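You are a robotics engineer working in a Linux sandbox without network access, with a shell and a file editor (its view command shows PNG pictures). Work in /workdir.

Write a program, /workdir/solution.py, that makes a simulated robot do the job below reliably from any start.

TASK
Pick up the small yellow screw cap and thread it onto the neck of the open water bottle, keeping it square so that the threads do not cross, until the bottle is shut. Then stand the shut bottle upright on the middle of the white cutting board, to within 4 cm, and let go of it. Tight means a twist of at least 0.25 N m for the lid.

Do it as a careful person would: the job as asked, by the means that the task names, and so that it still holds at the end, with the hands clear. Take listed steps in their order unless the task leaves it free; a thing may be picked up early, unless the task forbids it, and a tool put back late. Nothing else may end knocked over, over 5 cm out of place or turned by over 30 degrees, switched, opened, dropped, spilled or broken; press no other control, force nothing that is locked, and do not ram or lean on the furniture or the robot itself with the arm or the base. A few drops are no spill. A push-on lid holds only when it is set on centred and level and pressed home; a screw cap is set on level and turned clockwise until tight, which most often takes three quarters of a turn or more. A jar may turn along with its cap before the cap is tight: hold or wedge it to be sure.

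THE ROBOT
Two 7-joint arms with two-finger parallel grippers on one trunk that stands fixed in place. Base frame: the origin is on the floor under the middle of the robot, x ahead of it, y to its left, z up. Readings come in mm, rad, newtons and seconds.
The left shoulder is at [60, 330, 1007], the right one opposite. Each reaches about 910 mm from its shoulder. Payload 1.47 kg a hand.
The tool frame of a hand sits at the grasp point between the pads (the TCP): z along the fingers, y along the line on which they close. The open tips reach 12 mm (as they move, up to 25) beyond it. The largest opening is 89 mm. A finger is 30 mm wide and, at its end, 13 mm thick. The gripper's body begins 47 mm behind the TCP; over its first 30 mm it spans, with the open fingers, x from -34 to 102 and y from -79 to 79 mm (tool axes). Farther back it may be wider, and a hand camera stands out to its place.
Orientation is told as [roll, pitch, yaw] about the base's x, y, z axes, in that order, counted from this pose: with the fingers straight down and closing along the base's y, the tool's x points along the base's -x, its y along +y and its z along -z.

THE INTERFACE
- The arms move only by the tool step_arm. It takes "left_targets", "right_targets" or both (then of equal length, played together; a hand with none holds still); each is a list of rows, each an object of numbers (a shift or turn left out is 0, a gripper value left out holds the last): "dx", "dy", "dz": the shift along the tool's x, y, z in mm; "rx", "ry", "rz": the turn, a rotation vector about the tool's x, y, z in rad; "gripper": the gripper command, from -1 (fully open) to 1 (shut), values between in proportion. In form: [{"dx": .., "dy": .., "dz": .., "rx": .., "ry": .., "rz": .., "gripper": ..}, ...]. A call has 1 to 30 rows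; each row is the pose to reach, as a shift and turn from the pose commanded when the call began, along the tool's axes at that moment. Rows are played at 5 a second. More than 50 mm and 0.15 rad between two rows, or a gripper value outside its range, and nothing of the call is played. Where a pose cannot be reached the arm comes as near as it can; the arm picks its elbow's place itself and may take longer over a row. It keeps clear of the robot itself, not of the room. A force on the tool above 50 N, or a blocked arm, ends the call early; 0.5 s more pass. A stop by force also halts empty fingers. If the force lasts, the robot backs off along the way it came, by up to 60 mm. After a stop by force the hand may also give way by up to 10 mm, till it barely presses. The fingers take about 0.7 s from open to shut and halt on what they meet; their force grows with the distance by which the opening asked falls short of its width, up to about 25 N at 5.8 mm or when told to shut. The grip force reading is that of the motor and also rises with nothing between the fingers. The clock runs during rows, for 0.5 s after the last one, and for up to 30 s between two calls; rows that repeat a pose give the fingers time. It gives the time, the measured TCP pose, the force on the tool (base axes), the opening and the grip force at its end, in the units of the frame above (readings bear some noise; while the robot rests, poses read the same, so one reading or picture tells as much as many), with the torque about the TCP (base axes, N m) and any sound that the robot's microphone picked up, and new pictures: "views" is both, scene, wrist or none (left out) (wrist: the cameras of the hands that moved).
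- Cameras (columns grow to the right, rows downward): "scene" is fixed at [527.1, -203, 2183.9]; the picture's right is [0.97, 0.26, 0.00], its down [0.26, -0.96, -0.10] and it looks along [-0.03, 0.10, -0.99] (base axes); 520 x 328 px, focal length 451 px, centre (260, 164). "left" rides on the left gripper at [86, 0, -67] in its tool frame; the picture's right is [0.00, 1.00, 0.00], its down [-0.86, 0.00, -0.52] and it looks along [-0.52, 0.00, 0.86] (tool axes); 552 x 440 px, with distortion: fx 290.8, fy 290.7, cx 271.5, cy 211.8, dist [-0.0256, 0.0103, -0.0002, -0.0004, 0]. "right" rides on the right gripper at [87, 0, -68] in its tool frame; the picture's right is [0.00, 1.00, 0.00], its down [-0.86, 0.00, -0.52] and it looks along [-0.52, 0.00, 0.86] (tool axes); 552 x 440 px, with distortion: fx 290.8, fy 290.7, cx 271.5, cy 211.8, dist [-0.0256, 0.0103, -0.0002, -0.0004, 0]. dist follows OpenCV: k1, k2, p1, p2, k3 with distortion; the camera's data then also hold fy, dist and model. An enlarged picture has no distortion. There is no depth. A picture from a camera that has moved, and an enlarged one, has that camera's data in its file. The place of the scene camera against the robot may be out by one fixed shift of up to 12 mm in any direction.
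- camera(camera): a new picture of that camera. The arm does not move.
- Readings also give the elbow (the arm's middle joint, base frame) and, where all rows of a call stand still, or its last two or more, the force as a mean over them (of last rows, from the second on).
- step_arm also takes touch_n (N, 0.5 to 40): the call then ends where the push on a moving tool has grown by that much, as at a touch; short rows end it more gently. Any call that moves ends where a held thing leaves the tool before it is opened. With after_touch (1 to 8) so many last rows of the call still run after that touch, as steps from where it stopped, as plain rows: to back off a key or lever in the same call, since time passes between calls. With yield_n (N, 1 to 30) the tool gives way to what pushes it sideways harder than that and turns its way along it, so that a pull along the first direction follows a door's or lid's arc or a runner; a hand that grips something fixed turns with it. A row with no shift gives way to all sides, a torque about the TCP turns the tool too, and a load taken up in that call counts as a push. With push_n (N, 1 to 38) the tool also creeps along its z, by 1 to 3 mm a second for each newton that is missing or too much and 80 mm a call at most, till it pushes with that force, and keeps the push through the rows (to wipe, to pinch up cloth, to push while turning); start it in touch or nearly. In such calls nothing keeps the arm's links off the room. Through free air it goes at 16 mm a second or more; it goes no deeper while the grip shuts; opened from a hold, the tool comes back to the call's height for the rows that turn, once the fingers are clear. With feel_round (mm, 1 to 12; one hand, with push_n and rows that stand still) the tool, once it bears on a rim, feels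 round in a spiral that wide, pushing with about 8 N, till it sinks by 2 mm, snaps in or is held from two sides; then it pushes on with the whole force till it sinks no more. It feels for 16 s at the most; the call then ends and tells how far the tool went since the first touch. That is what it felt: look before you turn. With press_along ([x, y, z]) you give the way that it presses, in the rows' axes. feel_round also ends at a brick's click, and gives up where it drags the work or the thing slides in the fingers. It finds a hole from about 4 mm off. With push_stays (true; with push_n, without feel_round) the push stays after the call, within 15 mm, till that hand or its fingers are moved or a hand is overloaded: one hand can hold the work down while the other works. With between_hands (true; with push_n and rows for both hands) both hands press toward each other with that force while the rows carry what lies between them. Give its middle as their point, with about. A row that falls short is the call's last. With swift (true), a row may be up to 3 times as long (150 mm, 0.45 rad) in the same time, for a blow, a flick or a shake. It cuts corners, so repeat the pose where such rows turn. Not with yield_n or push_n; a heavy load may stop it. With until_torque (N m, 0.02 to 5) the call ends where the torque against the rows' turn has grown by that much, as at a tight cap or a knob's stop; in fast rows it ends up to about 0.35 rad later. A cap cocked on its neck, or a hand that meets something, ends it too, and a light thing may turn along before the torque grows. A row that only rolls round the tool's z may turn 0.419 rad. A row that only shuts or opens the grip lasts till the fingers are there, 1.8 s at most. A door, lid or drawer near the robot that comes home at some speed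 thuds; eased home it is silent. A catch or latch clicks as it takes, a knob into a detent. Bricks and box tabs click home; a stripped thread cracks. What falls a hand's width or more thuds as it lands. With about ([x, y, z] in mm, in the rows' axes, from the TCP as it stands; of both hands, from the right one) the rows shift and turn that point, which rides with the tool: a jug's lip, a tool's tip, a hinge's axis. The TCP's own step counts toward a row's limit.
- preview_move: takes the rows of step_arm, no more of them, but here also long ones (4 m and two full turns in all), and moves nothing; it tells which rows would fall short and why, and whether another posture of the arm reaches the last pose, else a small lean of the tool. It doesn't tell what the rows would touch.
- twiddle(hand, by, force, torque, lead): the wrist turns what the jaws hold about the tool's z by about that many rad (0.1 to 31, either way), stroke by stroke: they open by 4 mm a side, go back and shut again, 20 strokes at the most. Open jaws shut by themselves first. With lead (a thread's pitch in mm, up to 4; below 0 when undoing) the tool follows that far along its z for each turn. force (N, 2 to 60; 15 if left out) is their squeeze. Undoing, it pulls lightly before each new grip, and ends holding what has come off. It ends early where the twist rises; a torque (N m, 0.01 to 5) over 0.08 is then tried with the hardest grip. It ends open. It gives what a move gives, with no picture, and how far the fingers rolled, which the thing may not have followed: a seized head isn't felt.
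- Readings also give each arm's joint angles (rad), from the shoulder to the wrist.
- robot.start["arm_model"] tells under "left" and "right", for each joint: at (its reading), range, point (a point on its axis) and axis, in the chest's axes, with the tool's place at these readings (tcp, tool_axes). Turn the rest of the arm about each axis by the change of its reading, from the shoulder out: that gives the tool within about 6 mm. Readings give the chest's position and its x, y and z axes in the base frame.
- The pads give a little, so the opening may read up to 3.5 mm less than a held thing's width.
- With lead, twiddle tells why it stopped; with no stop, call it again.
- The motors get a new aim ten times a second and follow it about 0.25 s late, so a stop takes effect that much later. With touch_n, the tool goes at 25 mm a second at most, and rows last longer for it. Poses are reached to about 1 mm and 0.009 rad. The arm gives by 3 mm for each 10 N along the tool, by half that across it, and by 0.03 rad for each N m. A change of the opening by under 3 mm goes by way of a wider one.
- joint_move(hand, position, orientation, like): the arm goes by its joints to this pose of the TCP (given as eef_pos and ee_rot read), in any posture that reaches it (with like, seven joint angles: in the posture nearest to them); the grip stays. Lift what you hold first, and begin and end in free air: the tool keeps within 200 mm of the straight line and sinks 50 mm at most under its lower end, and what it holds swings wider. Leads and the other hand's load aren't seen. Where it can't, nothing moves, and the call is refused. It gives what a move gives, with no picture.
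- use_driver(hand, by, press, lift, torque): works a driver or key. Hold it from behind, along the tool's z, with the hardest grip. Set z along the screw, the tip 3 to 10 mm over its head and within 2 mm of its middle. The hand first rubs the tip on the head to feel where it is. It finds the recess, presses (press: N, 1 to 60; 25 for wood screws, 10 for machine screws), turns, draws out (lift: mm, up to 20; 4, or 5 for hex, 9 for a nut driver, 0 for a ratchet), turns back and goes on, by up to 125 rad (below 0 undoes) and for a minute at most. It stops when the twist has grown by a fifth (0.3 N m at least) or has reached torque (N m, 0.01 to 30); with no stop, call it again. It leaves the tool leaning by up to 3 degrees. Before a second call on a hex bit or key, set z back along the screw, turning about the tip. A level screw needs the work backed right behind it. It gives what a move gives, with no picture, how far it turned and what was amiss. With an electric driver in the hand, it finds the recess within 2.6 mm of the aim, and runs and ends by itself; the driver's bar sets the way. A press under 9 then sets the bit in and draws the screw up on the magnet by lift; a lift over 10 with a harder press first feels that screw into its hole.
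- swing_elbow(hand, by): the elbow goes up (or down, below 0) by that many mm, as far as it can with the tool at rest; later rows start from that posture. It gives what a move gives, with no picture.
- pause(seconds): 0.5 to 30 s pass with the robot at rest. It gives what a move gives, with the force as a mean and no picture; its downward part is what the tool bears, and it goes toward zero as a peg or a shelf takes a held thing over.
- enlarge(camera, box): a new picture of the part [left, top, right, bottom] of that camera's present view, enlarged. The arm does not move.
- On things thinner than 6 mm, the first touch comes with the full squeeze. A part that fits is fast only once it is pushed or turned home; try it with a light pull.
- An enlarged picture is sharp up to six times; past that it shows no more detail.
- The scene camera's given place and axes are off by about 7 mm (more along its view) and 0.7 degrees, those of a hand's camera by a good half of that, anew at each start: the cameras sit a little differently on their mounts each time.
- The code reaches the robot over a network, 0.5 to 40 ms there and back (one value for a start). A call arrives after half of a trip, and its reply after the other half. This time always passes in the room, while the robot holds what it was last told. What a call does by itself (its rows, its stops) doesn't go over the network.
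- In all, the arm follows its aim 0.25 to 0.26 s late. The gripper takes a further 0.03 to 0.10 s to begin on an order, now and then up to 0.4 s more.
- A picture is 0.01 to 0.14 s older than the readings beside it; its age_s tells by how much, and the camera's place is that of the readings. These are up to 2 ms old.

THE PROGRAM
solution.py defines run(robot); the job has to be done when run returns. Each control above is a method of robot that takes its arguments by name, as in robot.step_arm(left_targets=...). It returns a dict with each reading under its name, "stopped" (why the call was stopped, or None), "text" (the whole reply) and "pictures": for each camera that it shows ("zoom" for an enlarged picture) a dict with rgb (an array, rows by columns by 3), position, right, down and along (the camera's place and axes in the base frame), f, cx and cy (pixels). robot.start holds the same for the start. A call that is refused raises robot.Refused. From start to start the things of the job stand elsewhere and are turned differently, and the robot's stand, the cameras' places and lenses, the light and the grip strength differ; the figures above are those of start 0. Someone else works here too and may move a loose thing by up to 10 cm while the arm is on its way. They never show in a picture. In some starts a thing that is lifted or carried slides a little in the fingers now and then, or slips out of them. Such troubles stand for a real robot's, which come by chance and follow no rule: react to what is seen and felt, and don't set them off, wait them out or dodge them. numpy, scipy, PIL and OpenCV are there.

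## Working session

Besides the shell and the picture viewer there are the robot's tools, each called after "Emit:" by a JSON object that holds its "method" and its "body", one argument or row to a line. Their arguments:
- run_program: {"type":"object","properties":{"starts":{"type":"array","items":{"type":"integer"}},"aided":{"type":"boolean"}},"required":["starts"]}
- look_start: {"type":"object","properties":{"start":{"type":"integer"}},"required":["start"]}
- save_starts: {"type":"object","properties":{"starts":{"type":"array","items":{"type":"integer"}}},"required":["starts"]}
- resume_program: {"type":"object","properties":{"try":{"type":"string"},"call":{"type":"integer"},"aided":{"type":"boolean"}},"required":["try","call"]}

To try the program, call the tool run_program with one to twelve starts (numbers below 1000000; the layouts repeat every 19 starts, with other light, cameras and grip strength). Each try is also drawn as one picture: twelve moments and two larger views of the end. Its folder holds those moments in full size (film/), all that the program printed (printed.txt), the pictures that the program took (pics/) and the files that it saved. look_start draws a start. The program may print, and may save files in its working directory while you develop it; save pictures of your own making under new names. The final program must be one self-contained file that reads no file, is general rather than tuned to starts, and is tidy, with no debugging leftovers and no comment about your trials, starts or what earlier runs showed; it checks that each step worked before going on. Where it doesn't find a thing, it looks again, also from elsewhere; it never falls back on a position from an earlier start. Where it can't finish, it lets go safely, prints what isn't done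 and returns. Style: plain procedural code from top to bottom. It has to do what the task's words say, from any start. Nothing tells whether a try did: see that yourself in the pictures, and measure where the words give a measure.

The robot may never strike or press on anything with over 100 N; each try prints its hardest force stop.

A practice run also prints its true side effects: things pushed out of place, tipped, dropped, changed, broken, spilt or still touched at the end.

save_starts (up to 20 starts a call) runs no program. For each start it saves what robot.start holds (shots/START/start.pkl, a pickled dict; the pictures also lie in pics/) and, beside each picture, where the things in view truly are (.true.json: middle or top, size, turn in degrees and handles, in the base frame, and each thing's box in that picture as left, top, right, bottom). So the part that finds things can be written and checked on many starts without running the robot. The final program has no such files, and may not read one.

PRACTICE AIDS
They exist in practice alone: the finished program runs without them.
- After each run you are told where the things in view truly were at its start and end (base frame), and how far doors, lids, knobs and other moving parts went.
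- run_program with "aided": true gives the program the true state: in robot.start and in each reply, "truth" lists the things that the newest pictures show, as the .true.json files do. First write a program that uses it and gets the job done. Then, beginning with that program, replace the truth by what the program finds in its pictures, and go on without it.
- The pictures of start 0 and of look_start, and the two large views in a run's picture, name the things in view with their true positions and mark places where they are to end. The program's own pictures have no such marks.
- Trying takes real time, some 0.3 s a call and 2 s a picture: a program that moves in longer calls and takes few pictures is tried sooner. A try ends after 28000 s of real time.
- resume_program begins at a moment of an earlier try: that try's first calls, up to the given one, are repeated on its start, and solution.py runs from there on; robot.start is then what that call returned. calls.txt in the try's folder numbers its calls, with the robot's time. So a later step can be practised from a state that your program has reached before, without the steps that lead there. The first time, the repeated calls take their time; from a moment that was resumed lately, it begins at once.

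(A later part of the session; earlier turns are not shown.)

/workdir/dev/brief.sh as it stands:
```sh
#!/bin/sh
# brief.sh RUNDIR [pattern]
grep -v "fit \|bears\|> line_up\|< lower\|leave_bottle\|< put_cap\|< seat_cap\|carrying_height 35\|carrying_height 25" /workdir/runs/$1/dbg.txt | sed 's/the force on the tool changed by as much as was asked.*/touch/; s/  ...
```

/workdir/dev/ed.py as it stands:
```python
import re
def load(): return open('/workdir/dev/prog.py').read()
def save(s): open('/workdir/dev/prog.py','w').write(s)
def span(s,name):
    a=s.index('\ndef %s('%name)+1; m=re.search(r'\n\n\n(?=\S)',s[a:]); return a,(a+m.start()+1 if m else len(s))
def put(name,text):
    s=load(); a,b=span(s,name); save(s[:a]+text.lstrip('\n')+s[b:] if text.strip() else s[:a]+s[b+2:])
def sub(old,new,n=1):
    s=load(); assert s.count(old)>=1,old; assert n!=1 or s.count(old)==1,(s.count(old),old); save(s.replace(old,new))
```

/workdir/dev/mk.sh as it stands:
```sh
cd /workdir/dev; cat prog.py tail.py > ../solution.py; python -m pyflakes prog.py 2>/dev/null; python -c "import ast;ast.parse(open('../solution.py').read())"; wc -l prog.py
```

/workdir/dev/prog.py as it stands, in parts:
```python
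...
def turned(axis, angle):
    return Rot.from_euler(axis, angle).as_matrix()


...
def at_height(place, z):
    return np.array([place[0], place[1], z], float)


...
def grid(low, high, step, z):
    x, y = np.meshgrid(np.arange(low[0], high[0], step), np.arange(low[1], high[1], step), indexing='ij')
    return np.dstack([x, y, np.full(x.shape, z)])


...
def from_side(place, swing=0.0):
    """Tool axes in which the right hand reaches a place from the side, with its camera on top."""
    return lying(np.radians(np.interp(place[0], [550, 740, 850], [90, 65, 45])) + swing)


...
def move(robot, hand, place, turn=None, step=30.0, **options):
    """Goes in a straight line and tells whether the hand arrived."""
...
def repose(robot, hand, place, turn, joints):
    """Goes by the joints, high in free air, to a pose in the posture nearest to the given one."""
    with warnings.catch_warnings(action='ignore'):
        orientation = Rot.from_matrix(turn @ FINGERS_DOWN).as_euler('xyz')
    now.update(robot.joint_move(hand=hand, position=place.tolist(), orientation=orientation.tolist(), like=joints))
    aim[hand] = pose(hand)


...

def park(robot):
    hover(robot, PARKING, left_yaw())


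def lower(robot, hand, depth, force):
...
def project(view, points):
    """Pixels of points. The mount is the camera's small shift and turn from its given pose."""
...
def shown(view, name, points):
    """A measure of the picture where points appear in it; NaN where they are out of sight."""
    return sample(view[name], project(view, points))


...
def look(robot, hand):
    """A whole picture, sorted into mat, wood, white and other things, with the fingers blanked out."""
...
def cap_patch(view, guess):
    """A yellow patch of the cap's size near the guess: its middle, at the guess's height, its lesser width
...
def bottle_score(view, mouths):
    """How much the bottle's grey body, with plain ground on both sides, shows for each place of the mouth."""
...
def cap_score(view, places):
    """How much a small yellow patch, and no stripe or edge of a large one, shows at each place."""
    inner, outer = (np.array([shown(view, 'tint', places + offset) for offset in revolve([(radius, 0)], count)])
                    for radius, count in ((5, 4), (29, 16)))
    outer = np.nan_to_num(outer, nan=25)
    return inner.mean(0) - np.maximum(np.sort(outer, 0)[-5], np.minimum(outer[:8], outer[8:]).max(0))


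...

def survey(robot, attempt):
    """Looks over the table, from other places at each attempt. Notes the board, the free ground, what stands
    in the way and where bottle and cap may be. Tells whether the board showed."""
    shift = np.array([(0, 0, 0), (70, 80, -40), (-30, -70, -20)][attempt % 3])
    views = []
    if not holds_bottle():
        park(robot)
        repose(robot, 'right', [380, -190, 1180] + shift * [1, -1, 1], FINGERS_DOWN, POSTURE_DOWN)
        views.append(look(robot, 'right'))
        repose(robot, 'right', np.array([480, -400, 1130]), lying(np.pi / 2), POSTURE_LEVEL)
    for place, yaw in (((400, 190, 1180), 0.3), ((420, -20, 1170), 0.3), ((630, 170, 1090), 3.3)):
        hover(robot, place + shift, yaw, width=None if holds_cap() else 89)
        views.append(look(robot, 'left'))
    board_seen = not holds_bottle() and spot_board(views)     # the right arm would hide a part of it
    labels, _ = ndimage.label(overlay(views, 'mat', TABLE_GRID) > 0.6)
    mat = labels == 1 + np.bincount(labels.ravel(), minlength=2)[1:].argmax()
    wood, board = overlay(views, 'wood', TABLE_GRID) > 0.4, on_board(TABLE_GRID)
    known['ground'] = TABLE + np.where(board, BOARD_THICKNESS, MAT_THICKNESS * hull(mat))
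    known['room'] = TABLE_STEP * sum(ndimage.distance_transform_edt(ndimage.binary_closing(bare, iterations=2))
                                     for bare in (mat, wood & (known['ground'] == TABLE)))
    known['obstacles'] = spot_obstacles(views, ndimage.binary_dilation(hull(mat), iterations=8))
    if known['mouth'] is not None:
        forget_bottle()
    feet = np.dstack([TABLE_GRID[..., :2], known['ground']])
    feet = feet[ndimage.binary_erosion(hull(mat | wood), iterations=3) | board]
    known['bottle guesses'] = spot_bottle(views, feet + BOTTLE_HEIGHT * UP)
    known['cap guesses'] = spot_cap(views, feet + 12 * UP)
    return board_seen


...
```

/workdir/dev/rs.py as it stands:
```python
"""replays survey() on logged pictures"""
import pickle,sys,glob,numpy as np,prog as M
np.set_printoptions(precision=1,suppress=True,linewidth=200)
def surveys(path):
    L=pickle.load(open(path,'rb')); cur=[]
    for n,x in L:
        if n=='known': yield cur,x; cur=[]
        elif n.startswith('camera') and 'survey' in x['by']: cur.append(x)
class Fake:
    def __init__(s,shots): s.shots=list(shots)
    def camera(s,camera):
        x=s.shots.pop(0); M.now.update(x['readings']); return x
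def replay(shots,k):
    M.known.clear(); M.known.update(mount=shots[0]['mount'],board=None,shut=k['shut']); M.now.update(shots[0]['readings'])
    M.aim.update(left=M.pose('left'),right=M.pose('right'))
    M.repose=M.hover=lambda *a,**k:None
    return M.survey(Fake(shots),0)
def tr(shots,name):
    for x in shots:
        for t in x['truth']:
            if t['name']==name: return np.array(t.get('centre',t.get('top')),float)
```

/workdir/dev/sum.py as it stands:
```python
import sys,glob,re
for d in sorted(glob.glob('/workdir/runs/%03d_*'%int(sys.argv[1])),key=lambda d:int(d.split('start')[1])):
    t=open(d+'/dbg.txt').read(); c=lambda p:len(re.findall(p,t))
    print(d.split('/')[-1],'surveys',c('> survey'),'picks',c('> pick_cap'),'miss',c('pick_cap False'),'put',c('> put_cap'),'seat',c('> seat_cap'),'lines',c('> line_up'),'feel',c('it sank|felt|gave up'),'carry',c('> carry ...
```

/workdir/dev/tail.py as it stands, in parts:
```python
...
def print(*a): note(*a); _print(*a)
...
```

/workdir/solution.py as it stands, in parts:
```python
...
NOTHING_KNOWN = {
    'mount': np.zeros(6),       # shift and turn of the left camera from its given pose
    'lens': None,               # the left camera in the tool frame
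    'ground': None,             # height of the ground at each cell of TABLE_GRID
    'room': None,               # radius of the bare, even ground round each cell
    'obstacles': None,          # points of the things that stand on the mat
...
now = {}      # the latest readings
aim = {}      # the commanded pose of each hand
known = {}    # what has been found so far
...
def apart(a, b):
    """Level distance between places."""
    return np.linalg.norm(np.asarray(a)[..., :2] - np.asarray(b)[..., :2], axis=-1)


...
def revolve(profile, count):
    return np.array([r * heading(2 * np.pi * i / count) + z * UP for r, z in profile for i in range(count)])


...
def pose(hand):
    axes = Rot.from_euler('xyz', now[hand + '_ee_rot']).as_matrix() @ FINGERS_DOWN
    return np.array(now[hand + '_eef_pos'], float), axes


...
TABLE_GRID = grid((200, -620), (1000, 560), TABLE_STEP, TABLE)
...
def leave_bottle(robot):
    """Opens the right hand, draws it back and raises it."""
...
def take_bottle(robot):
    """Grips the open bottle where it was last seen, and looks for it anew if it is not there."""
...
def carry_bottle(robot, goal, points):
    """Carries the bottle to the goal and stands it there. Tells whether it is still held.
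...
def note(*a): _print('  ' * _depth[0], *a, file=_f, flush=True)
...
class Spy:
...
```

```bash
cd /workdir; cat > dev/mode_place.py <<'EOF'

import os, re as _re
_PL = {0: (400, -320), 1: (420, 360), 2: (670, 90), 3: (620, 310), 4: (350, -20), 5: 'board', 6: (440, -300), 7: (660, 0), 8: (350, 250), 9: (520, -130), 10: (520, 350), 11: (370, -150)}
_run2 = run
def run(robot):
    s = int(_re.search(r'start(\d+)', os.getcwd()).group(1)); goal = _PL[s % 12]
    spy = Spy(robot)
    now.update(robot.start); aim.update(left=pose('left'), right=pose('right')); known.update(NOTHING_KNOWN)
    take_bottle(spy)
    if goal == 'board': goal = known['board'] + [-90, 40, 0]
    else:
        spots = np.dstack([TABLE_GRID[..., :2], known['ground']])[known['room'] > 30]
        goal = spots[apart(spots, goal).argmin()]
    cap = known['cap guesses'][0]
    carry_bottle(spy, goal, np.vstack([known['obstacles'], cap + revolve([(16, 16)], 8)])); leave_bottle(spy)
    _print('placed', goal[:2]); note('TEST START')
    robot.start.update(now)
    _run2(robot)
EOF
sh dev/mk.sh; cat dev/mode_place.py >> solution.py
```

```text
1043 prog.py
```

Emit:
{"method": "run_program", "body": {
  "starts": [180,181,182,183,184,185,186,187,188,189,190,191],
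  "aided": true
}}

```text
start 180: the program ran to its end; ended at 328 s after 136 calls; force stops 0; side effects: none; picture: runs/036_start180/film.png
truly, at the start (base frame, mm): water bottle middle [426.0, -59.0, 846.0], turned -15.0 degrees; board top [630.0, -200.0, 752.0], turned -90.0 degrees
truly, at the end (base frame, mm): water bottle middle [625.0, -198.0, 858.0], turned -24.0 degrees; board top [630.0, -200.0, 752.0], turned -90.0 degrees; lid middle [625.0, -199.0, 962.0], turned 150.0 degrees; part-peeled melon middle [734.0, 205.0, 794.0], turned 157.0 degrees; tool rest middle [741.0, 21.0, 761.0], turned -179.0 degrees; data lead plug middle [656.0, 395.0, 745.0], turned -179.0 degrees; power lead plug middle [673.0, 418.0, 745.0], turned 157.0 degrees; red lead middle [635.0, 430.0, 745.0]; lead sleeve middle [595.0, 433.0, 745.0], turned -177.0 degrees
placed [ 400. -316.]
The bottle is shut and stands on the middle of the board.

start 181: the program ran to its end; ended at 414 s after 174 calls; force stops 0; side effects: none; picture: runs/036_start181/film.png
truly, at the start (base frame, mm): water bottle middle [501.0, 115.0, 848.0], turned 103.0 degrees; board top [559.0, -225.0, 751.0], turned -170.0 degrees
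truly, at the end (base frame, mm): water bottle middle [556.0, -217.0, 857.0], turned 103.0 degrees; board top [559.0, -225.0, 751.0], turned -170.0 degrees; lid middle [556.0, -217.0, 961.0], turned 164.0 degrees; part-peeled melon middle [734.0, 205.0, 794.0], turned 157.0 degrees; tool rest middle [741.0, 21.0, 761.0], turned -179.0 degrees; data lead plug middle [656.0, 395.0, 745.0], turned -179.0 degrees; power lead plug middle [673.0, 418.0, 745.0], turned 157.0 degrees; plastic board middle [559.0, -225.0, 745.0], turned -170.0 degrees; red lead middle [635.0, 430.0, 745.0]; lead sleeve middle [595.0, 433.0, 745.0], turned -177.0 degrees
placed [436. 360.]
The bottle is shut and stands on the middle of the board.

start 182: the program ran to its end; ended at 370 s after 161 calls; force stops 0; side effects: none; picture: runs/036_start182/film.png
truly, at the start (base frame, mm): water bottle middle [481.0, 163.0, 848.0], turned 102.0 degrees; board top [506.0, -214.0, 751.0], turned 2.0 degrees; plastic board middle [506.0, -214.0, 745.0], turned 2.0 degrees
truly, at the end (base frame, mm): water bottle middle [509.0, -209.0, 857.0], turned 117.0 degrees; board top [506.0, -214.0, 751.0], turned 2.0 degrees; lid middle [509.0, -209.0, 961.0], turned 40.0 degrees; part-peeled melon middle [784.0, 205.0, 794.0], turned 157.0 degrees; tool rest middle [791.0, 22.0, 761.0], turned -179.0 degrees; data lead plug middle [706.0, 395.0, 745.0], turned -179.0 degrees; plastic board middle [506.0, -214.0, 745.0], turned 2.0 degrees; lead sleeve middle [645.0, 433.0, 745.0], turned -177.0 degrees; power lead plug middle [723.0, 418.0, 745.0], turned 157.0 degrees; red lead middle [685.0, 430.0, 745.0]
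placed [668.  88.]
The bottle is shut and stands on the middle of the board.

start 183: the program ran to its end; ended at 306 s after 135 calls; force stops 0; side effects: none; picture: runs/036_start183/film.png
truly, at the start (base frame, mm): water bottle middle [509.0, 244.0, 848.0], turned -72.0 degrees; board top [630.0, -200.0, 752.0], turned -90.0 degrees; plastic board middle [630.0, -200.0, 746.0], turned -90.0 degrees
truly, at the end (base frame, mm): water bottle middle [634.0, -189.0, 858.0], turned -86.0 degrees; board top [630.0, -200.0, 752.0], turned -90.0 degrees; lid middle [634.0, -189.0, 962.0], turned 156.0 degrees; part-peeled melon middle [734.0, 205.0, 794.0], turned 157.0 degrees; tool rest middle [741.0, 21.0, 761.0], turned -179.0 degrees; data lead plug middle [656.0, 395.0, 745.0], turned -179.0 degrees; power lead plug middle [673.0, 418.0, 745.0], turned 157.0 degrees; red lead middle [635.0, 430.0, 745.0]; lead sleeve middle [595.0, 433.0, 745.0], turned -177.0 degrees
placed [628. 308.]
The bottle is shut and stands on the middle of the board.

start 184: the program ran to its end; ended at 325 s after 135 calls; force stops 0; side effects: none; picture: runs/036_start184/film.png
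truly, at the start (base frame, mm): water bottle middle [406.0, -221.0, 846.0], turned -112.0 degrees; board top [630.0, -250.0, 752.0], turned -90.0 degrees
truly, at the end (base frame, mm): water bottle middle [628.0, -250.0, 858.0], turned -116.0 degrees; board top [630.0, -250.0, 752.0], turned -90.0 degrees; lid middle [628.0, -251.0, 962.0], turned 155.0 degrees; part-peeled melon middle [734.0, 155.0, 794.0], turned 157.0 degrees; data lead plug middle [656.0, 345.0, 745.0], turned -179.0 degrees; power lead plug middle [673.0, 368.0, 745.0], turned 157.0 degrees; red lead middle [635.0, 380.0, 745.0]; tool rest middle [741.0, -29.0, 761.0], turned -179.0 degrees; lead sleeve middle [595.0, 383.0, 745.0], turned -177.0 degrees; plastic board middle [630.0, -250.0, 746.0], turned -90.0 degrees
placed [348. -20.]
The bottle is shut and stands on the middle of the board.

start 185: the program ran to its end; ended at 309 s after 133 calls; force stops 0; side effects: none; picture: runs/036_start185/film.png
truly, at the start (base frame, mm): water bottle middle [479.0, 107.0, 848.0], turned 103.0 degrees; board top [691.0, -157.0, 751.0], turned 2.0 degrees
truly, at the end (base frame, mm): water bottle middle [689.0, -161.0, 857.0], turned 86.0 degrees; board top [691.0, -157.0, 751.0], turned 2.0 degrees; part-peeled melon middle [784.0, 255.0, 794.0], turned 157.0 degrees; lid middle [689.0, -161.0, 961.0], turned 11.0 degrees; tool rest middle [791.0, 71.0, 761.0], turned -179.0 degrees; data lead plug middle [706.0, 445.0, 745.0], turned -179.0 degrees
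placed [ 598. -120.]
The bottle is shut and stands on the middle of the board.

start 186: the program ran to its end; ended at 335 s after 134 calls; force stops 0; side effects: none; picture: runs/036_start186/film.png
truly, at the start (base frame, mm): water bottle middle [444.0, 114.0, 848.0], turned 35.0 degrees; board top [612.0, -278.0, 751.0], turned -4.0 degrees
truly, at the end (base frame, mm): water bottle middle [605.0, -280.0, 857.0], turned 31.0 degrees; lid middle [605.0, -280.0, 961.0], turned 160.0 degrees; part-peeled melon middle [684.0, 155.0, 794.0], turned 157.0 degrees; data lead plug middle [606.0, 345.0, 745.0], turned -179.0 degrees; tool rest middle [691.0, -29.0, 761.0], turned -179.0 degrees; power lead plug middle [623.0, 368.0, 745.0], turned 157.0 degrees; red lead middle [585.0, 380.0, 745.0]; lead sleeve middle [545.0, 383.0, 745.0], turned -177.0 degrees; plastic board middle [612.0, -278.0, 745.0], turned -4.0 degrees
placed [ 384. -292.]
The bottle is shut and stands on the middle of the board.

start 187: the program ran to its end; ended at 317 s after 129 calls; force stops 0; side effects: none; picture: runs/036_start187/film.png
truly, at the start (base frame, mm): water bottle middle [440.0, 260.0, 848.0], turned -64.0 degrees; board top [647.0, -211.0, 751.0], turned 163.0 degrees; lid middle [600.0, 150.0, 748.0], turned 180.0 degrees; lead sleeve middle [595.0, 433.0, 745.0], turned -177.0 degrees
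truly, at the end (base frame, mm): water bottle middle [640.0, -214.0, 857.0], turned -80.0 degrees; board top [647.0, -211.0, 751.0], turned 163.0 degrees; lid middle [640.0, -214.0, 961.0], turned 16.0 degrees; part-peeled melon middle [734.0, 205.0, 794.0], turned 157.0 degrees; tool rest middle [741.0, 21.0, 761.0], turned -179.0 degrees; data lead plug middle [656.0, 395.0, 745.0], turned -179.0 degrees; power lead plug middle [673.0, 418.0, 745.0], turned 157.0 degrees; red lead middle [635.0, 430.0, 745.0]; lead sleeve middle [595.0, 433.0, 745.0], turned -177.0 degrees
placed [640.  16.]
The bottle is shut and stands on the middle of the board.

start 188: the program ran to its end; ended at 322 s after 136 calls; force stops 0; side effects: none; picture: runs/036_start188/film.png
truly, at the start (base frame, mm): water bottle middle [502.0, 221.0, 848.0], turned 108.0 degrees; board top [705.0, -207.0, 751.0], turned -180.0 degrees
truly, at the end (base frame, mm): water bottle middle [704.0, -206.0, 857.0], turned 85.0 degrees; board top [705.0, -207.0, 751.0], turned -180.0 degrees; part-peeled melon middle [734.0, 205.0, 794.0], turned 157.0 degrees; lid middle [704.0, -206.0, 961.0], turned 17.0 degrees; tool rest middle [741.0, 22.0, 761.0], turned -179.0 degrees; data lead plug middle [656.0, 395.0, 745.0], turned -179.0 degrees; power lead plug middle [673.0, 418.0, 745.0], turned 157.0 degrees; red lead middle [635.0, 430.0, 745.0]; lead sleeve middle [595.0, 433.0, 745.0], turned -177.0 degrees
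placed [348. 248.]
The bottle is shut and stands on the middle of the board.

start 189: the program ran to its end; ended at 311 s after 136 calls; force stops 0; side effects: none; picture: runs/036_start189/film.png
truly, at the start (base frame, mm): water bottle middle [479.0, 137.0, 848.0], turned 66.0 degrees; board top [630.0, -200.0, 752.0], turned -90.0 degrees; lid middle [600.0, 150.0, 748.0], turned 180.0 degrees
truly, at the end (base frame, mm): water bottle middle [628.0, -200.0, 858.0], turned 55.0 degrees; board top [630.0, -200.0, 752.0], turned -90.0 degrees; lid middle [628.0, -201.0, 962.0], turned 32.0 degrees; part-peeled melon middle [734.0, 205.0, 794.0], turned 157.0 degrees; tool rest middle [741.0, 21.0, 761.0], turned -179.0 degrees; data lead plug middle [656.0, 395.0, 745.0], turned -179.0 degrees; power lead plug middle [673.0, 418.0, 745.0], turned 157.0 degrees; red lead middle [635.0, 430.0, 745.0]; lead sleeve middle [595.0, 433.0, 745.0], turned -177.0 degrees
placed [ 468. -132.]
The bottle is shut and stands on the middle of the board.

start 190: the program ran to its end; ended at 561 s after 236 calls; force stops 0; side effects: none; picture: runs/036_start190/film.png
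truly, at the start (base frame, mm): water bottle middle [432.0, -178.0, 846.0], turned 11.0 degrees; board top [741.0, -221.0, 751.0], turned -5.0 degrees
truly, at the end (base frame, mm): water bottle middle [735.0, -224.0, 857.0], turned -9.0 degrees; part-peeled melon middle [784.0, 155.0, 794.0], turned 157.0 degrees; lid middle [735.0, -224.0, 961.0], turned 136.0 degrees; data lead plug middle [706.0, 345.0, 745.0], turned -179.0 degrees; lead sleeve middle [645.0, 383.0, 745.0], turned -177.0 degrees; red lead middle [685.0, 380.0, 745.0]; power lead plug middle [723.0, 368.0, 745.0], turned 157.0 degrees; tool rest middle [791.0, -29.0, 761.0], turned -179.0 degrees
placed [520. 348.]
The bottle is shut and stands on the middle of the board.

start 191: the program ran to its end; ended at 319 s after 134 calls; force stops 0; side effects: none; picture: runs/036_start191/film.png
truly, at the start (base frame, mm): water bottle middle [365.0, 97.0, 846.0], turned 60.0 degrees; board top [674.0, -243.0, 751.0], turned 0.0 degrees
truly, at the end (base frame, mm): water bottle middle [672.0, -234.0, 857.0], turned 44.0 degrees; board top [674.0, -243.0, 751.0], turned 0.0 degrees; lid middle [672.0, -234.0, 961.0], turned 23.0 degrees; part-peeled melon middle [734.0, 205.0, 794.0], turned 157.0 degrees; tool rest middle [741.0, 21.0, 761.0], turned -179.0 degrees; data lead plug middle [656.0, 395.0, 745.0], turned -179.0 degrees; power lead plug middle [673.0, 418.0, 745.0], turned 157.0 degrees; red lead middle [635.0, 430.0, 745.0]; lead sleeve middle [595.0, 433.0, 745.0], turned -177.0 degrees
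placed [ 368. -152.]
The bottle is shut and stands on the middle of the board.
```

```bash
cd /workdir; python dev/sum.py 36 | cut -c1-110; for s in 181 182 190; do echo == $s; sh dev/brief.sh 036_start$s 170 | awk '/TEST START/{p=1} p{print}' | grep -v "cap_patch\|line_up [0-9]\|< survey\|< make_room\|< fetch_cap\|take_b\|^ board\|examine\|mount\|< carry_bottle True\|carrying_h\|true. \(lid\|board\|tool\|part\)\|> calib\|> grasp\|pick_cap True" | awk '/> tighten/{exit} {print}' | head -32 | cut -c1-125; done
```

```text
036_start180 surveys 3 picks 1 miss 0 put 0 seat 1 lines 3 feel 0 carry 3 legs 3 grasp 2 short 0 left tool 0 |
036_start181 surveys 5 picks 1 miss 0 put 0 seat 1 lines 3 feel 0 carry 3 legs 3 grasp 3 short 0 left tool 0 |
036_start182 surveys 4 picks 1 miss 0 put 0 seat 1 lines 3 feel 0 carry 3 legs 3 grasp 2 short 0 left tool 0 |
036_start183 surveys 3 picks 1 miss 0 put 0 seat 1 lines 3 feel 0 carry 3 legs 4 grasp 2 short 0 left tool 0 |
036_start184 surveys 3 picks 1 miss 0 put 0 seat 1 lines 3 feel 0 carry 3 legs 3 grasp 2 short 0 left tool 0 |
036_start185 surveys 3 picks 1 miss 0 put 0 seat 1 lines 3 feel 0 carry 3 legs 3 grasp 2 short 0 left tool 0 |
036_start186 surveys 3 picks 1 miss 0 put 0 seat 1 lines 3 feel 0 carry 3 legs 3 grasp 2 short 0 left tool 0 |
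036_start187 surveys 3 picks 1 miss 0 put 0 seat 1 lines 3 feel 0 carry 2 legs 2 grasp 2 short 0 left tool 0 |
036_start188 surveys 3 picks 1 miss 0 put 0 seat 1 lines 3 feel 0 carry 3 legs 3 grasp 2 short 0 left tool 0 |
036_start189 surveys 3 picks 1 miss 0 put 0 seat 1 lines 3 feel 0 carry 3 legs 3 grasp 2 short 0 left tool 0 |
036_start190 surveys 8 picks 1 miss 0 put 0 seat 1 lines 3 feel 0 carry 3 legs 3 grasp 3 short 0 left tool 0 |
036_start191 surveys 3 picks 1 miss 0 put 0 seat 1 lines 3 feel 0 carry 3 legs 3 grasp 2 short 0 left tool 0 |
== 181
 TEST START
 > survey (0) t96
 < calibrate [436.56 360.73 955.07]
 < grasp_bottle True
 > fetch_cap (([424. 388. 754.], [600. 152. 754.], [ 672. -340. 752.], [ 580. -344. 763.])) t167
 > survey (0) t167
 > survey (1) t195
 > make_room ([598.57 149.87 748.4 ], <function fetch_cap.<locals>.<lambda> at) t234
 < grasp_bottle True
 > carry_bottle ([540. 40. 742.], arr(1380, 3)) t262
 [true] water bottle [436. 363. 873.] tilt 0
 [true] water bottle [543. 41. 864.] tilt 2
 [true] water bottle [541. 41. 849.] tilt 2
 #78 step_arm right [541.4, 40.0, 844.1] w 58.8 F [0.0, 0.1, -2.6] stopped in row 15 (right hand): touch
 [true] water bottle [542. 44. 849.] tilt 0
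 > pick_cap ([598.57 149.87 748.4 ], 4.55, 0.00, (0, 0, 20.00)) t288
 > seat_cap (2.60) t310
 #97 step_arm left [539.8, 44.3, 973.6] w 31.4 F [0.5, -1.1, 1.0] stopped in row 11 (left hand): touch
 < cap_rise -0.19
== 182
 TEST START
 > survey (0) t99
 < calibrate None
 < calibrate None
 < calibrate None
 > survey (1) t142
 < calibrate [668.42 88.65 955.05]
 < grasp_bottle True
 > fetch_cap (([652. 156. 754.], [844. 116. 752.], [ 728. -336. 752.], [832. 336. 752.])) t216
 > make_room ([650.38 150.11 748.4 ], <function fetch_cap.<locals>.<lambda> at) t222
 > carry_bottle ([540. 40. 742.], arr(834, 3)) t222
 [true] water bottle [669. 88. 871.] tilt 0
 [true] water bottle [541. 40. 872.] tilt 1
 [true] water bottle [540. 40. 850.] tilt 1
 #65 step_arm right [540.1, 40.5, 839.0] w 60.5 F [-0.5, -0.1, -2.8] stopped in row 3 (right hand): touch
 > pick_cap ([650.38 150.11 748.4 ], 0.35, 0.00, (0, 0, 20.00)) t243
 > seat_cap (2.60) t270
 #85 step_arm left [539.3, 39.8, 974.6] w 31.3 F [-0.1, -0.2, 1.8] stopped in row 12 (left hand): touch
 < cap_rise -0.56
== 190
 TEST START
 > survey (0) t109
 < calibrate [521.73 347.34 954.98]
 < grasp_bottle True
 > fetch_cap (([648. 100. 754.], [524. 372. 754.], [768. 240. 754.], [536. -76. 752.])) t177
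 > survey (0) t187
 > survey (1) t249
 > make_room ([649.55 100.28 748.4 ], <function fetch_cap.<locals>.<lambda> at) t284
 < grasp_bottle True
 > carry_bottle ([520. 40. 742.], arr(1388, 3)) t314
 [true] water bottle [523. 348. 874.] tilt 0
 [true] water bottle [520. 39. 873.] tilt 0
 [true] water bottle [520. 39. 849.] tilt 0
 #98 step_arm right [520.0, 39.9, 837.0] w 58.8 F [0.0, 0.3, -4.5] stopped in row 3 (right hand): touch
 > pick_cap ([649.55 100.28 748.4 ], 4.55, 0.00, (0, 0, 20.00)) t340
 > seat_cap (2.60) t362
 #117 step_arm left [520.8, 38.7, 974.3] w 31.0 F [-0.7, -0.6, 0.4] stopped in row 11 (left hand): touch
 < cap_rise -0.75
```

```bash
cd /workdir; sh dev/brief.sh 036_start190 200 | awk '/tighten_cap True/{p=1} p{print}' | grep -v "true. lid" | cut -c1-170; cat dev/s2.py | head -40
```

```text
 < tighten_cap True
 > carry_bottle ([ 736. -224. 751.], arr(1380, 3)) t408
 < carrying_height 34.00
 [true] water bottle [520. 39. 883.] tilt 0
 [true] water bottle [ 737. -224. 882.] tilt 0
 [true] water bottle [ 737. -225. 858.] tilt 0
 #130 step_arm right [737.5, -224.2, 846.2] w 58.8 F [0.2, -0.6, -2.9] stopped in row 19 (right hand): touch
 < carry_bottle True
 > survey (0) t444
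 < survey True
 board [ 740. -220. 751.] bottle () cap ([776. 244. 754.], [428. 284. 752.], [536. -76. 752.], [ 668. -388. 752.]) obst 1732
 > survey (1) t474
 < survey True
 board [ 740. -220. 751.] bottle () cap ([428. 136. 752.], [800. -88. 752.], [864. 180. 754.], [800. 116. 754.]) obst 1422
 > survey (2) t506
 < survey True
 board [ 736. -220. 751.] bottle () cap () obst 2224
 > survey (3) t538
 < survey True
 board [ 736. -220. 751.] bottle ([ 731.8 -228.14 964. ], [ 731.82 -228.12 964. ]) cap ([784. 248. 754.], [ 668. -388. 752.], [740. 192. 754.]) obst 1733
 The bottle is shut and stands on the middle of the board.
 end t 560.6
from rs import *
from PIL import Image
rows=[]
for r in sys.argv[1].split(','):
    S=[s for s,k in surveys('../runs/%s/log.pkl'%r)]; shots=S[int(sys.argv[2])]
    rows.append(np.hstack([np.array(Image.fromarray(list(x['pictures'].values())[0]['rgb']).resize((380,303))) for x in shots]+[np.zeros((303,380,3),np.uint8)]*(4-len(shots))))
Image.fromarray(np.vstack(rows)).save('../pics/m.png')
```

```bash
cd /workdir/dev; cat rs.py; python s2.py 036_start190 4
```

```text
"""replays survey() on logged pictures"""
import pickle,sys,glob,numpy as np,prog as M
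np.set_printoptions(precision=1,suppress=True,linewidth=200)
def surveys(path):
    L=pickle.load(open(path,'rb')); cur=[]
    for n,x in L:
        if n=='known': yield cur,x; cur=[]
        elif n.startswith('camera') and 'survey' in x['by']: cur.append(x)
class Fake:
    def __init__(s,shots): s.shots=list(shots)
    def camera(s,camera):
        x=s.shots.pop(0); M.now.update(x['readings']); return x
def replay(shots,k):
    M.known.clear(); M.known.update(mount=shots[0]['mount'],board=None,shut=k['shut']); M.now.update(shots[0]['readings'])
    M.aim.update(left=M.pose('left'),right=M.pose('right'))
    M.repose=M.hover=lambda *a,**k:None
    return M.survey(Fake(shots),0)
def tr(shots,name):
    for x in shots:
        for t in x['truth']:
            if t['name']==name: return np.array(t.get('centre',t.get('top')),float)
```

View /workdir/pics/m.png

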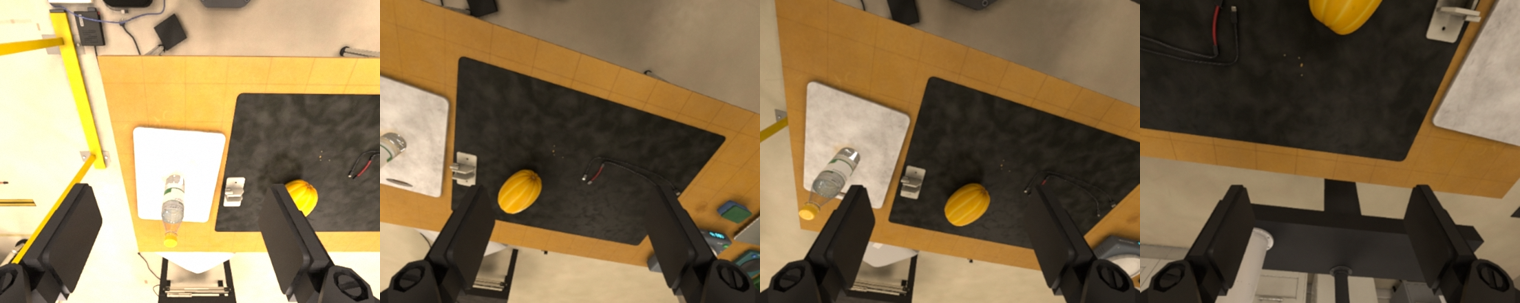

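```bash
cd /workdir/dev; cat > f1.py <<'EOF'
from rs import *
import cv2
from PIL import Image
def views_of(shots):
    out=[]
    for x in shots:
        M.known.update(mount=x['mount']); f=Fake([x]); out.append(M.look(f,list(x['pictures'])[0]))
    return out
tiles=[]
n=bad=0
for p in sorted(glob.glob('../runs/03[0-6]_*/log.pkl')):
    for shots,k in surveys(p):
        if not k['shut']: continue
        t=tr(shots,'lid')
        if t is None: continue
        V=views_of(shots); res=[M.cap_patch(v,t+[3,-3,0]) for v in V]
        ok=[r is not None and r[1]>27 for r in res]; n+=1
        if sum(ok)<2:
            print(p[8:20],t,ok,[None if r is None else round(r[1]) for r in res])
        if sum(ok)<1:
            for v,x in zip(V,shots):
                sight=M.Rot.align_vectors([v['eye']-t],[M.UP])[0].as_matrix(); sq=M.grid((-45,-45),(45,45),0.5,0.)
                px=M.project(v,t+sq@sight.T).astype(np.float32)
                if not (0<px[90,90,0]<552 and 0<px[90,90,1]<440): continue
                rgb=cv2.remap(list(x['pictures'].values())[0]['rgb'],px[...,0],px[...,1],cv2.INTER_LINEAR)
                ti,ch=(np.nan_to_num(M.shown(v,nm,t+sq@sight.T)) for nm in ('tint','chroma')); c=ti+100*np.maximum(ch-.3,0)
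                tiles.append(np.vstack([rgb,np.dstack([np.clip(c*2,0,255).astype(np.uint8)]*3)]))
print(n)
Image.fromarray(np.hstack(tiles[:8])).save('../pics/m.png')
EOF
python f1.py
```

```text
030_start133 [ 737. -222.  961.] [np.True_, False, False, False] [32, None, None, None]
030_start135 [ 766. -336.  961.] [np.True_, False, False, False] [29, None, None, None]
030_start135 [ 737. -239.  961.] [np.True_, False, False, False] [30, None, None, None]
030_start137 [ 720. -174.  961.] [np.True_, False, False, False] [30, None, None, None]
030_start140 [ 697. -164.  961.] [np.True_, False, False, False] [30, None, None, None]
030_start141 [ 673. -165.  961.] [np.True_, False, False, False] [31, None, None, None]
030_start143 [ 589. -312.  961.] [np.True_, False, False, False] [31, None, None, None]
030_start143 [ 560. -221.  961.] [np.True_, False, False, False] [30, None, None, None]
031_start144 [ 504. -215.  961.] [np.True_, False, False, False] [33, None, None, None]
031_start147 [ 684. -157.  961.] [np.True_, False, False, False] [31, None, None, None]
032_start144 [ 504. -215.  961.] [np.True_, False, False, False] [33, None, None, None]
032_start145 [ 633. -201.  962.] [np.True_, False, np.False_, False] [31, None, 22, None]
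032_start147 [ 686. -156.  961.] [np.True_, False, False, False] [31, None, None, None]
033_start150 [ 707. -210.  961.] [np.True_, False, False, False] [36, None, None, None]
033_start152 [ 733. -223.  961.] [np.True_, False, False, False] [30, None, None, None]
033_start154 [ 728. -248.  961.] [np.True_, False, False, False] [30, None, None, None]
033_start156 [ 720. -162.  961.] [np.True_, False, False, False] [32, None, None, None]
033_start158 [ 540. -260.  961.] [np.True_, False, False, False] [32, None, None, None]
033_start159 [ 700. -160.  961.] [np.True_, False, np.False_, False] [30, None, 26, None]
033_start160 [ 668. -169.  961.] [np.True_, False, False, False] [32, None, None, None]
035_start141 [ 666. -156.  961.] [np.True_, False, np.False_, False] [33, None, 25, None]
035_start156 [ 717. -170.  961.] [np.True_, False, False, False] [31, None, None, None]
035_start162 [ 556. -225.  961.] [np.True_, False, False, False] [31, None, None, None]
035_start163 [ 504. -211.  961.] [np.True_, False, False, False] [32, None, None, None]
035_start164 [ 627. -207.  962.] [np.True_, False, False, False] [31, None, None, None]
035_start166 [ 692. -155.  961.] [np.True_, False, False, False] [31, None, None, None]
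035_start169 [ 706. -205.  961.] [np.True_, False, False, False] [35, None, None, None]
036_start181 [ 556. -217.  961.] [np.True_, False, False, False] [31, None, None, None]
036_start182 [ 509. -209.  961.] [np.True_, False, False, False] [31, None, None, None]
036_start183 [ 634. -189.  962.] [np.True_, False, False, False] [30, None, None, None]
036_start185 [ 689. -161.  961.] [np.True_, False, False, False] [31, None, None, None]
036_start186 [ 605. -280.  961.] [np.True_, False, np.False_, False] [36, None, 26, None]
036_start188 [ 704. -206.  961.] [np.True_, False, False, False] [35, None, None, None]
036_start190 [ 735. -224.  961.] [False, False, False, False] [None, None, None, None]
036_start190 [ 735. -224.  961.] [False, False, False, False] [None, None, None, None]
036_start190 [ 735. -224.  961.] [False, False, False, False] [None, None, None, None]
036_start190 [ 735. -224.  961.] [np.True_, False, False, False] [30, None, None, None]
036_start191 [ 672. -234.  961.] [np.True_, False, False, False] [34, None, None, None]
59
```

View /workdir/pics/m.png

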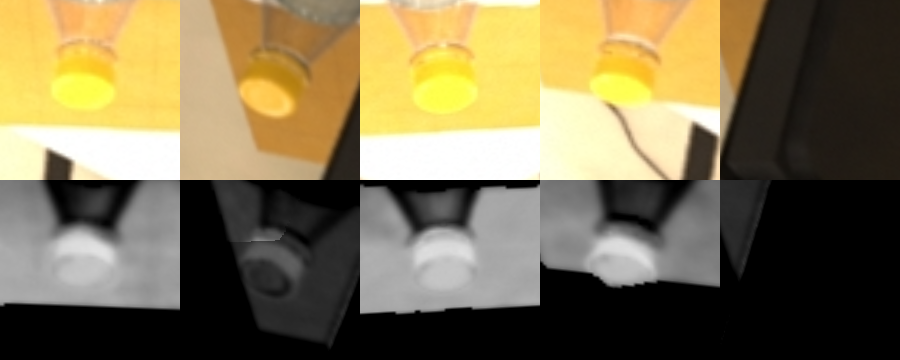

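```bash
cd /workdir/dev; cat > f2.py <<'EOF'
from rs import *
def views_of(shots):
    out=[]
    for x in shots:
        M.known.update(mount=x['mount']); f=Fake([x]); out.append(M.look(f,list(x['pictures'])[0]))
    return out
R=[]
for p in sorted(glob.glob('../runs/0[23][0-6]_*/log.pkl')):
    if int(p[8:11])<26: continue
    for shots,k in surveys(p):
        if not k['shut']: continue
        t=tr(shots,'lid')
        if t is None or len(shots)<4: continue
        V=views_of(shots); feet=np.dstack([M.TABLE_GRID[...,:2],k['ground']]); feet=feet[(feet[...,0]>330)&(feet[...,0]<930)&(feet[...,1]>-480)&(feet[...,1]<450)]
        m=feet+213*M.UP
        a=sum(M.bottle_score(v,m) for v in V); b=sum(np.nan_to_num(M.cap_score(v,m)) for v in V)/30
        far=M.apart(m,t)>40; near=~far
        row=[int(p.split('start')[1].split('/')[0])]
        for s in (a,a+b): row+=[M.apart(m[s.argmax()],t),s[near].max(),s[far].max()]
        R.append(row)
R=np.array(R); np.set_printoptions(precision=2); print(len(R)); print(np.percentile(R[:,1:],[0,5,25,50,75,95,100],axis=0)); print(R[(R[:,4]>18)|(R[:,0]==190)])
EOF
python f2.py
```

```text
69
[[  2.24   0.18   0.21   3.16   0.26   1.13]
 [  7.45   0.22   0.34   4.55   1.27   1.65]
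 [ 13.     0.34   0.38  10.63   1.71   2.07]
 [ 27.46   0.46   0.42  15.3    2.38   2.25]
 [ 92.78   0.56   0.48 182.62   2.82   2.34]
 [190.39   0.71   0.53 277.87   3.45   2.47]
 [711.68   0.98   0.56 286.11   4.     2.53]]
[[110.    19.72   0.68   0.39 152.07   1.73   2.36]
 [116.   144.06   0.2    0.34 268.     1.39   1.71]
 [118.    38.47   0.41   0.38 282.8    1.48   1.93]
 [121.     2.24   0.52   0.51 186.75   1.67   2.25]
 [122.   165.     0.31   0.5  153.57   1.54   2.44]
 [133.   109.6    0.34   0.39 268.41   1.57   1.75]
 [135.   168.11   0.23   0.33 282.71   1.38   1.59]
 [137.    16.12   0.37   0.35 276.44   1.6    2.07]
 [140.    13.     0.51   0.49 174.63   1.66   2.23]
 [141.    30.36   0.54   0.53 147.41   1.97   2.38]
 [143.    11.     0.65   0.45 102.26   1.73   2.34]
 [143.    53.6    0.43   0.5  164.76   2.15   2.28]
 [147.     5.     0.73   0.52 171.75   2.06   2.27]
 [147.     7.21   0.67   0.53 165.13   2.03   2.31]
 [150.   146.82   0.34   0.42 183.1    1.4    2.24]
 [152.   129.38   0.27   0.31 196.51   1.38   1.39]
 [156.    78.     0.28   0.42 286.11   1.54   2.04]
 [159.    16.49   0.63   0.56 178.57   1.93   2.21]
 [160.    21.19   0.59   0.52 152.08   1.76   2.42]
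 [141.    30.     0.63   0.5  149.89   2.06   2.46]
 [156.   100.46   0.29   0.41 278.82   1.67   2.02]
 [166.    13.     0.66   0.51 164.76   1.86   2.26]
 [169.    10.44   0.49   0.47 182.62   1.77   2.32]
 [180.    35.36   0.54   0.42 190.94   2.24   2.31]
 [183.     7.81   0.79   0.49 210.21   2.18   2.32]
 [185.   167.51   0.4    0.47 162.78   1.65   2.35]
 [186.    13.6    0.64   0.5  142.27   2.1    2.33]
 [188.    12.17   0.56   0.46 244.07   1.71   2.25]
 [189.    17.46   0.64   0.4  105.19   2.44   2.45]
 [190.   430.71   0.21   0.35 271.12   0.26   1.93]
 [190.   711.68   0.28   0.55 260.02   0.28   2.01]
 [190.   128.97   0.21   0.41 237.69   0.71   1.13]
 [190.   432.14   0.25   0.53 267.43   1.19   1.76]]
```

```bash
cd /workdir; python - <<'EOF'
import sys; sys.path.insert(0,'dev')
from ed import *
sub("""        park(robot)
        repose(robot, 'right', [380""","""        park(robot)
        if known['shut']:
            views.append(look_down_on_bottle(robot))
        repose(robot, 'right', [380""")
sub('''def survey(robot, attempt):''','''def look_down_on_bottle(robot):
    """A picture by the right camera from straight over the bottle, where the cap stands out from the ground."""
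    side = from_side(known['mouth'])
    move(robot, 'right', at_height(known['mouth'] - 50 * side[:, 2], 1140), side @ turned('y', -0.85))
    return look(robot, 'right')


def survey(robot, attempt):''')
EOF
sh dev/mk.sh
```

```text
1052 prog.py
```

Emit:
{"method": "run_program", "body": {
  "starts": [190,170,171,172,173,174,175,176,177,182],
  "aided": true
}}

```text
start 190: the program ran to its end; ended at 232 s after 92 calls; force stops 0; side effects: none; picture: runs/037_start190/film.png
truly, at the start (base frame, mm): water bottle middle [432.0, -178.0, 846.0], turned 11.0 degrees; board top [741.0, -221.0, 751.0], turned -5.0 degrees
truly, at the end (base frame, mm): water bottle middle [737.0, -219.0, 857.0], turned -10.0 degrees; part-peeled melon middle [784.0, 155.0, 794.0], turned 157.0 degrees; lid middle [737.0, -219.0, 961.0], turned 139.0 degrees; data lead plug middle [706.0, 345.0, 745.0], turned -179.0 degrees; lead sleeve middle [645.0, 383.0, 745.0], turned -177.0 degrees; red lead middle [685.0, 380.0, 745.0]; power lead plug middle [723.0, 368.0, 745.0], turned 157.0 degrees; tool rest middle [791.0, -29.0, 761.0], turned -179.0 degrees
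The bottle is shut and stands on the middle of the board.

start 170: the program ran to its end; ended at 224 s after 93 calls; force stops 0; side effects: none; picture: runs/037_start170/film.png
truly, at the start (base frame, mm): water bottle middle [479.0, 137.0, 848.0], turned 66.0 degrees; board top [630.0, -200.0, 752.0], turned -90.0 degrees
truly, at the end (base frame, mm): water bottle middle [633.0, -199.0, 858.0], turned 56.0 degrees; board top [630.0, -200.0, 752.0], turned -90.0 degrees; lid middle [633.0, -199.0, 962.0], turned 31.0 degrees; part-peeled melon middle [734.0, 205.0, 794.0], turned 157.0 degrees; tool rest middle [741.0, 21.0, 761.0], turned -179.0 degrees; data lead plug middle [656.0, 395.0, 745.0], turned -179.0 degrees; power lead plug middle [673.0, 418.0, 745.0], turned 157.0 degrees; red lead middle [635.0, 430.0, 745.0]; lead sleeve middle [595.0, 433.0, 745.0], turned -177.0 degrees
The bottle is shut and stands on the middle of the board.

start 171: the program ran to its end; ended at 239 s after 96 calls; force stops 0; side effects: none; picture: runs/037_start171/film.png
truly, at the start (base frame, mm): water bottle middle [432.0, -178.0, 846.0], turned 11.0 degrees; board top [741.0, -221.0, 751.0], turned -5.0 degrees; lid middle [650.0, 100.0, 748.0], turned -180.0 degrees
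truly, at the end (base frame, mm): water bottle middle [738.0, -215.0, 857.0], turned -10.0 degrees; part-peeled melon middle [784.0, 155.0, 794.0], turned 157.0 degrees; lid middle [738.0, -215.0, 961.0], turned 143.0 degrees; data lead plug middle [706.0, 345.0, 745.0], turned -179.0 degrees; lead sleeve middle [645.0, 383.0, 745.0], turned -177.0 degrees; red lead middle [685.0, 380.0, 745.0]; power lead plug middle [723.0, 368.0, 745.0], turned 157.0 degrees; tool rest middle [791.0, -28.0, 761.0], turned -179.0 degrees
The bottle is shut and stands on the middle of the board.

start 172: the program ran to its end; ended at 234 s after 94 calls; force stops 0; side effects: none; picture: runs/037_start172/film.png
truly, at the start (base frame, mm): water bottle middle [365.0, 97.0, 846.0], turned 60.0 degrees; board top [674.0, -243.0, 751.0], turned 0.0 degrees
truly, at the end (base frame, mm): water bottle middle [673.0, -247.0, 857.0], turned 43.0 degrees; lid middle [673.0, -247.0, 961.0], turned 143.0 degrees; part-peeled melon middle [734.0, 205.0, 794.0], turned 157.0 degrees; tool rest middle [741.0, 22.0, 761.0], turned -179.0 degrees; data lead plug middle [656.0, 395.0, 745.0], turned -179.0 degrees; power lead plug middle [673.0, 418.0, 745.0], turned 157.0 degrees; red lead middle [635.0, 430.0, 745.0]; lead sleeve middle [595.0, 433.0, 745.0], turned -177.0 degrees
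The bottle is shut and stands on the middle of the board.

start 173: the program ran to its end; ended at 247 s after 94 calls; force stops 0; side effects: none; picture: runs/037_start173/film.png
truly, at the start (base frame, mm): water bottle middle [468.0, 145.0, 848.0], turned -97.0 degrees; board top [734.0, -250.0, 751.0], turned 165.0 degrees; lid middle [550.0, 100.0, 748.0], turned 180.0 degrees
truly, at the end (base frame, mm): water bottle middle [732.0, -253.0, 857.0], turned -129.0 degrees; board top [734.0, -250.0, 751.0], turned 165.0 degrees; part-peeled melon middle [684.0, 155.0, 794.0], turned 157.0 degrees; lid middle [732.0, -253.0, 961.0], turned 132.0 degrees; data lead plug middle [606.0, 345.0, 745.0], turned -179.0 degrees; tool rest middle [691.0, -29.0, 761.0], turned -179.0 degrees; power lead plug middle [623.0, 368.0, 745.0], turned 157.0 degrees; red lead middle [585.0, 380.0, 745.0]; lead sleeve middle [545.0, 383.0, 745.0], turned -177.0 degrees
The bottle is shut and stands on the middle of the board.

start 174: the program ran to its end; ended at 241 s after 92 calls; force stops 0; side effects: none; picture: runs/037_start174/film.png
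truly, at the start (base frame, mm): water bottle middle [446.0, -193.0, 846.0], turned -164.0 degrees; board top [630.0, -250.0, 752.0], turned -90.0 degrees
truly, at the end (base frame, mm): water bottle middle [632.0, -249.0, 858.0], turned -175.0 degrees; board top [630.0, -250.0, 752.0], turned -90.0 degrees; lid middle [632.0, -249.0, 962.0], turned 154.0 degrees; part-peeled melon middle [734.0, 155.0, 794.0], turned 157.0 degrees; data lead plug middle [656.0, 345.0, 745.0], turned -179.0 degrees; power lead plug middle [673.0, 368.0, 745.0], turned 157.0 degrees; red lead middle [635.0, 380.0, 745.0]; tool rest middle [741.0, -29.0, 761.0], turned -179.0 degrees; lead sleeve middle [595.0, 383.0, 745.0], turned -177.0 degrees; plastic board middle [630.0, -250.0, 746.0], turned -90.0 degrees
The bottle is shut and stands on the middle of the board.

start 175: the program ran to its end; ended at 228 s after 93 calls; force stops 0; side effects: none; picture: runs/037_start175/film.png
truly, at the start (base frame, mm): water bottle middle [466.0, 245.0, 848.0], turned 103.0 degrees; board top [720.0, -169.0, 751.0], turned 180.0 degrees
truly, at the end (base frame, mm): water bottle middle [713.0, -171.0, 857.0], turned 83.0 degrees; board top [720.0, -169.0, 751.0], turned 180.0 degrees; part-peeled melon middle [734.0, 205.0, 794.0], turned 157.0 degrees; lid middle [713.0, -171.0, 961.0], turned 17.0 degrees; tool rest middle [741.0, 21.0, 761.0], turned -179.0 degrees; data lead plug middle [656.0, 395.0, 745.0], turned -179.0 degrees; power lead plug middle [673.0, 418.0, 745.0], turned 157.0 degrees; red lead middle [635.0, 430.0, 745.0]; lead sleeve middle [595.0, 433.0, 745.0], turned -177.0 degrees
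The bottle is shut and stands on the middle of the board.

start 176: the program ran to its end; ended at 221 s after 91 calls; force stops 0; side effects: none; picture: runs/037_start176/film.png
truly, at the start (base frame, mm): water bottle middle [498.0, 76.0, 848.0], turned 150.0 degrees; board top [689.0, -255.0, 751.0], turned -179.0 degrees
truly, at the end (base frame, mm): water bottle middle [685.0, -244.0, 857.0], turned 133.0 degrees; lid middle [685.0, -244.0, 961.0], turned 146.0 degrees; part-peeled melon middle [734.0, 155.0, 794.0], turned 157.0 degrees; data lead plug middle [656.0, 345.0, 745.0], turned -179.0 degrees; power lead plug middle [673.0, 368.0, 745.0], turned 157.0 degrees; red lead middle [635.0, 380.0, 745.0]; lead sleeve middle [595.0, 383.0, 745.0], turned -177.0 degrees; tool rest middle [741.0, -29.0, 761.0], turned -179.0 degrees
The bottle is shut and stands on the middle of the board.

start 177: the program ran to its end; ended at 226 s after 90 calls; force stops 0; side effects: none; picture: runs/037_start177/film.png
truly, at the start (base frame, mm): water bottle middle [542.0, 179.0, 848.0], turned 8.0 degrees; board top [539.0, -265.0, 751.0], turned -175.0 degrees; lead sleeve middle [595.0, 383.0, 745.0], turned -177.0 degrees; lid middle [600.0, 100.0, 748.0], turned -180.0 degrees
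truly, at the end (base frame, mm): water bottle middle [540.0, -260.0, 857.0], turned 15.0 degrees; board top [539.0, -265.0, 751.0], turned -175.0 degrees; lid middle [540.0, -260.0, 961.0], turned 161.0 degrees; part-peeled melon middle [734.0, 155.0, 794.0], turned 157.0 degrees; data lead plug middle [656.0, 345.0, 745.0], turned -179.0 degrees; power lead plug middle [673.0, 368.0, 745.0], turned 157.0 degrees; red lead middle [635.0, 380.0, 745.0]; tool rest middle [741.0, -28.0, 761.0], turned -179.0 degrees; lead sleeve middle [595.0, 383.0, 745.0], turned -177.0 degrees; plastic board middle [539.0, -265.0, 745.0], turned -175.0 degrees
The bottle is shut and stands on the middle of the board.

start 182: the program ran to its end; ended at 222 s after 91 calls; force stops 0; side effects: none; picture: runs/037_start182/film.png
truly, at the start (base frame, mm): water bottle middle [481.0, 163.0, 848.0], turned 102.0 degrees; board top [506.0, -214.0, 751.0], turned 2.0 degrees; plastic board middle [506.0, -214.0, 745.0], turned 2.0 degrees
truly, at the end (base frame, mm): water bottle middle [504.0, -207.0, 857.0], turned 104.0 degrees; board top [506.0, -214.0, 751.0], turned 2.0 degrees; lid middle [504.0, -207.0, 961.0], turned 40.0 degrees; part-peeled melon middle [784.0, 205.0, 794.0], turned 157.0 degrees; tool rest middle [791.0, 22.0, 761.0], turned -179.0 degrees; data lead plug middle [706.0, 395.0, 745.0], turned -179.0 degrees; plastic board middle [506.0, -214.0, 745.0], turned 2.0 degrees; lead sleeve middle [645.0, 433.0, 745.0], turned -177.0 degrees; power lead plug middle [723.0, 418.0, 745.0], turned 157.0 degrees; red lead middle [685.0, 430.0, 745.0]
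The bottle is shut and stands on the middle of the board.
```

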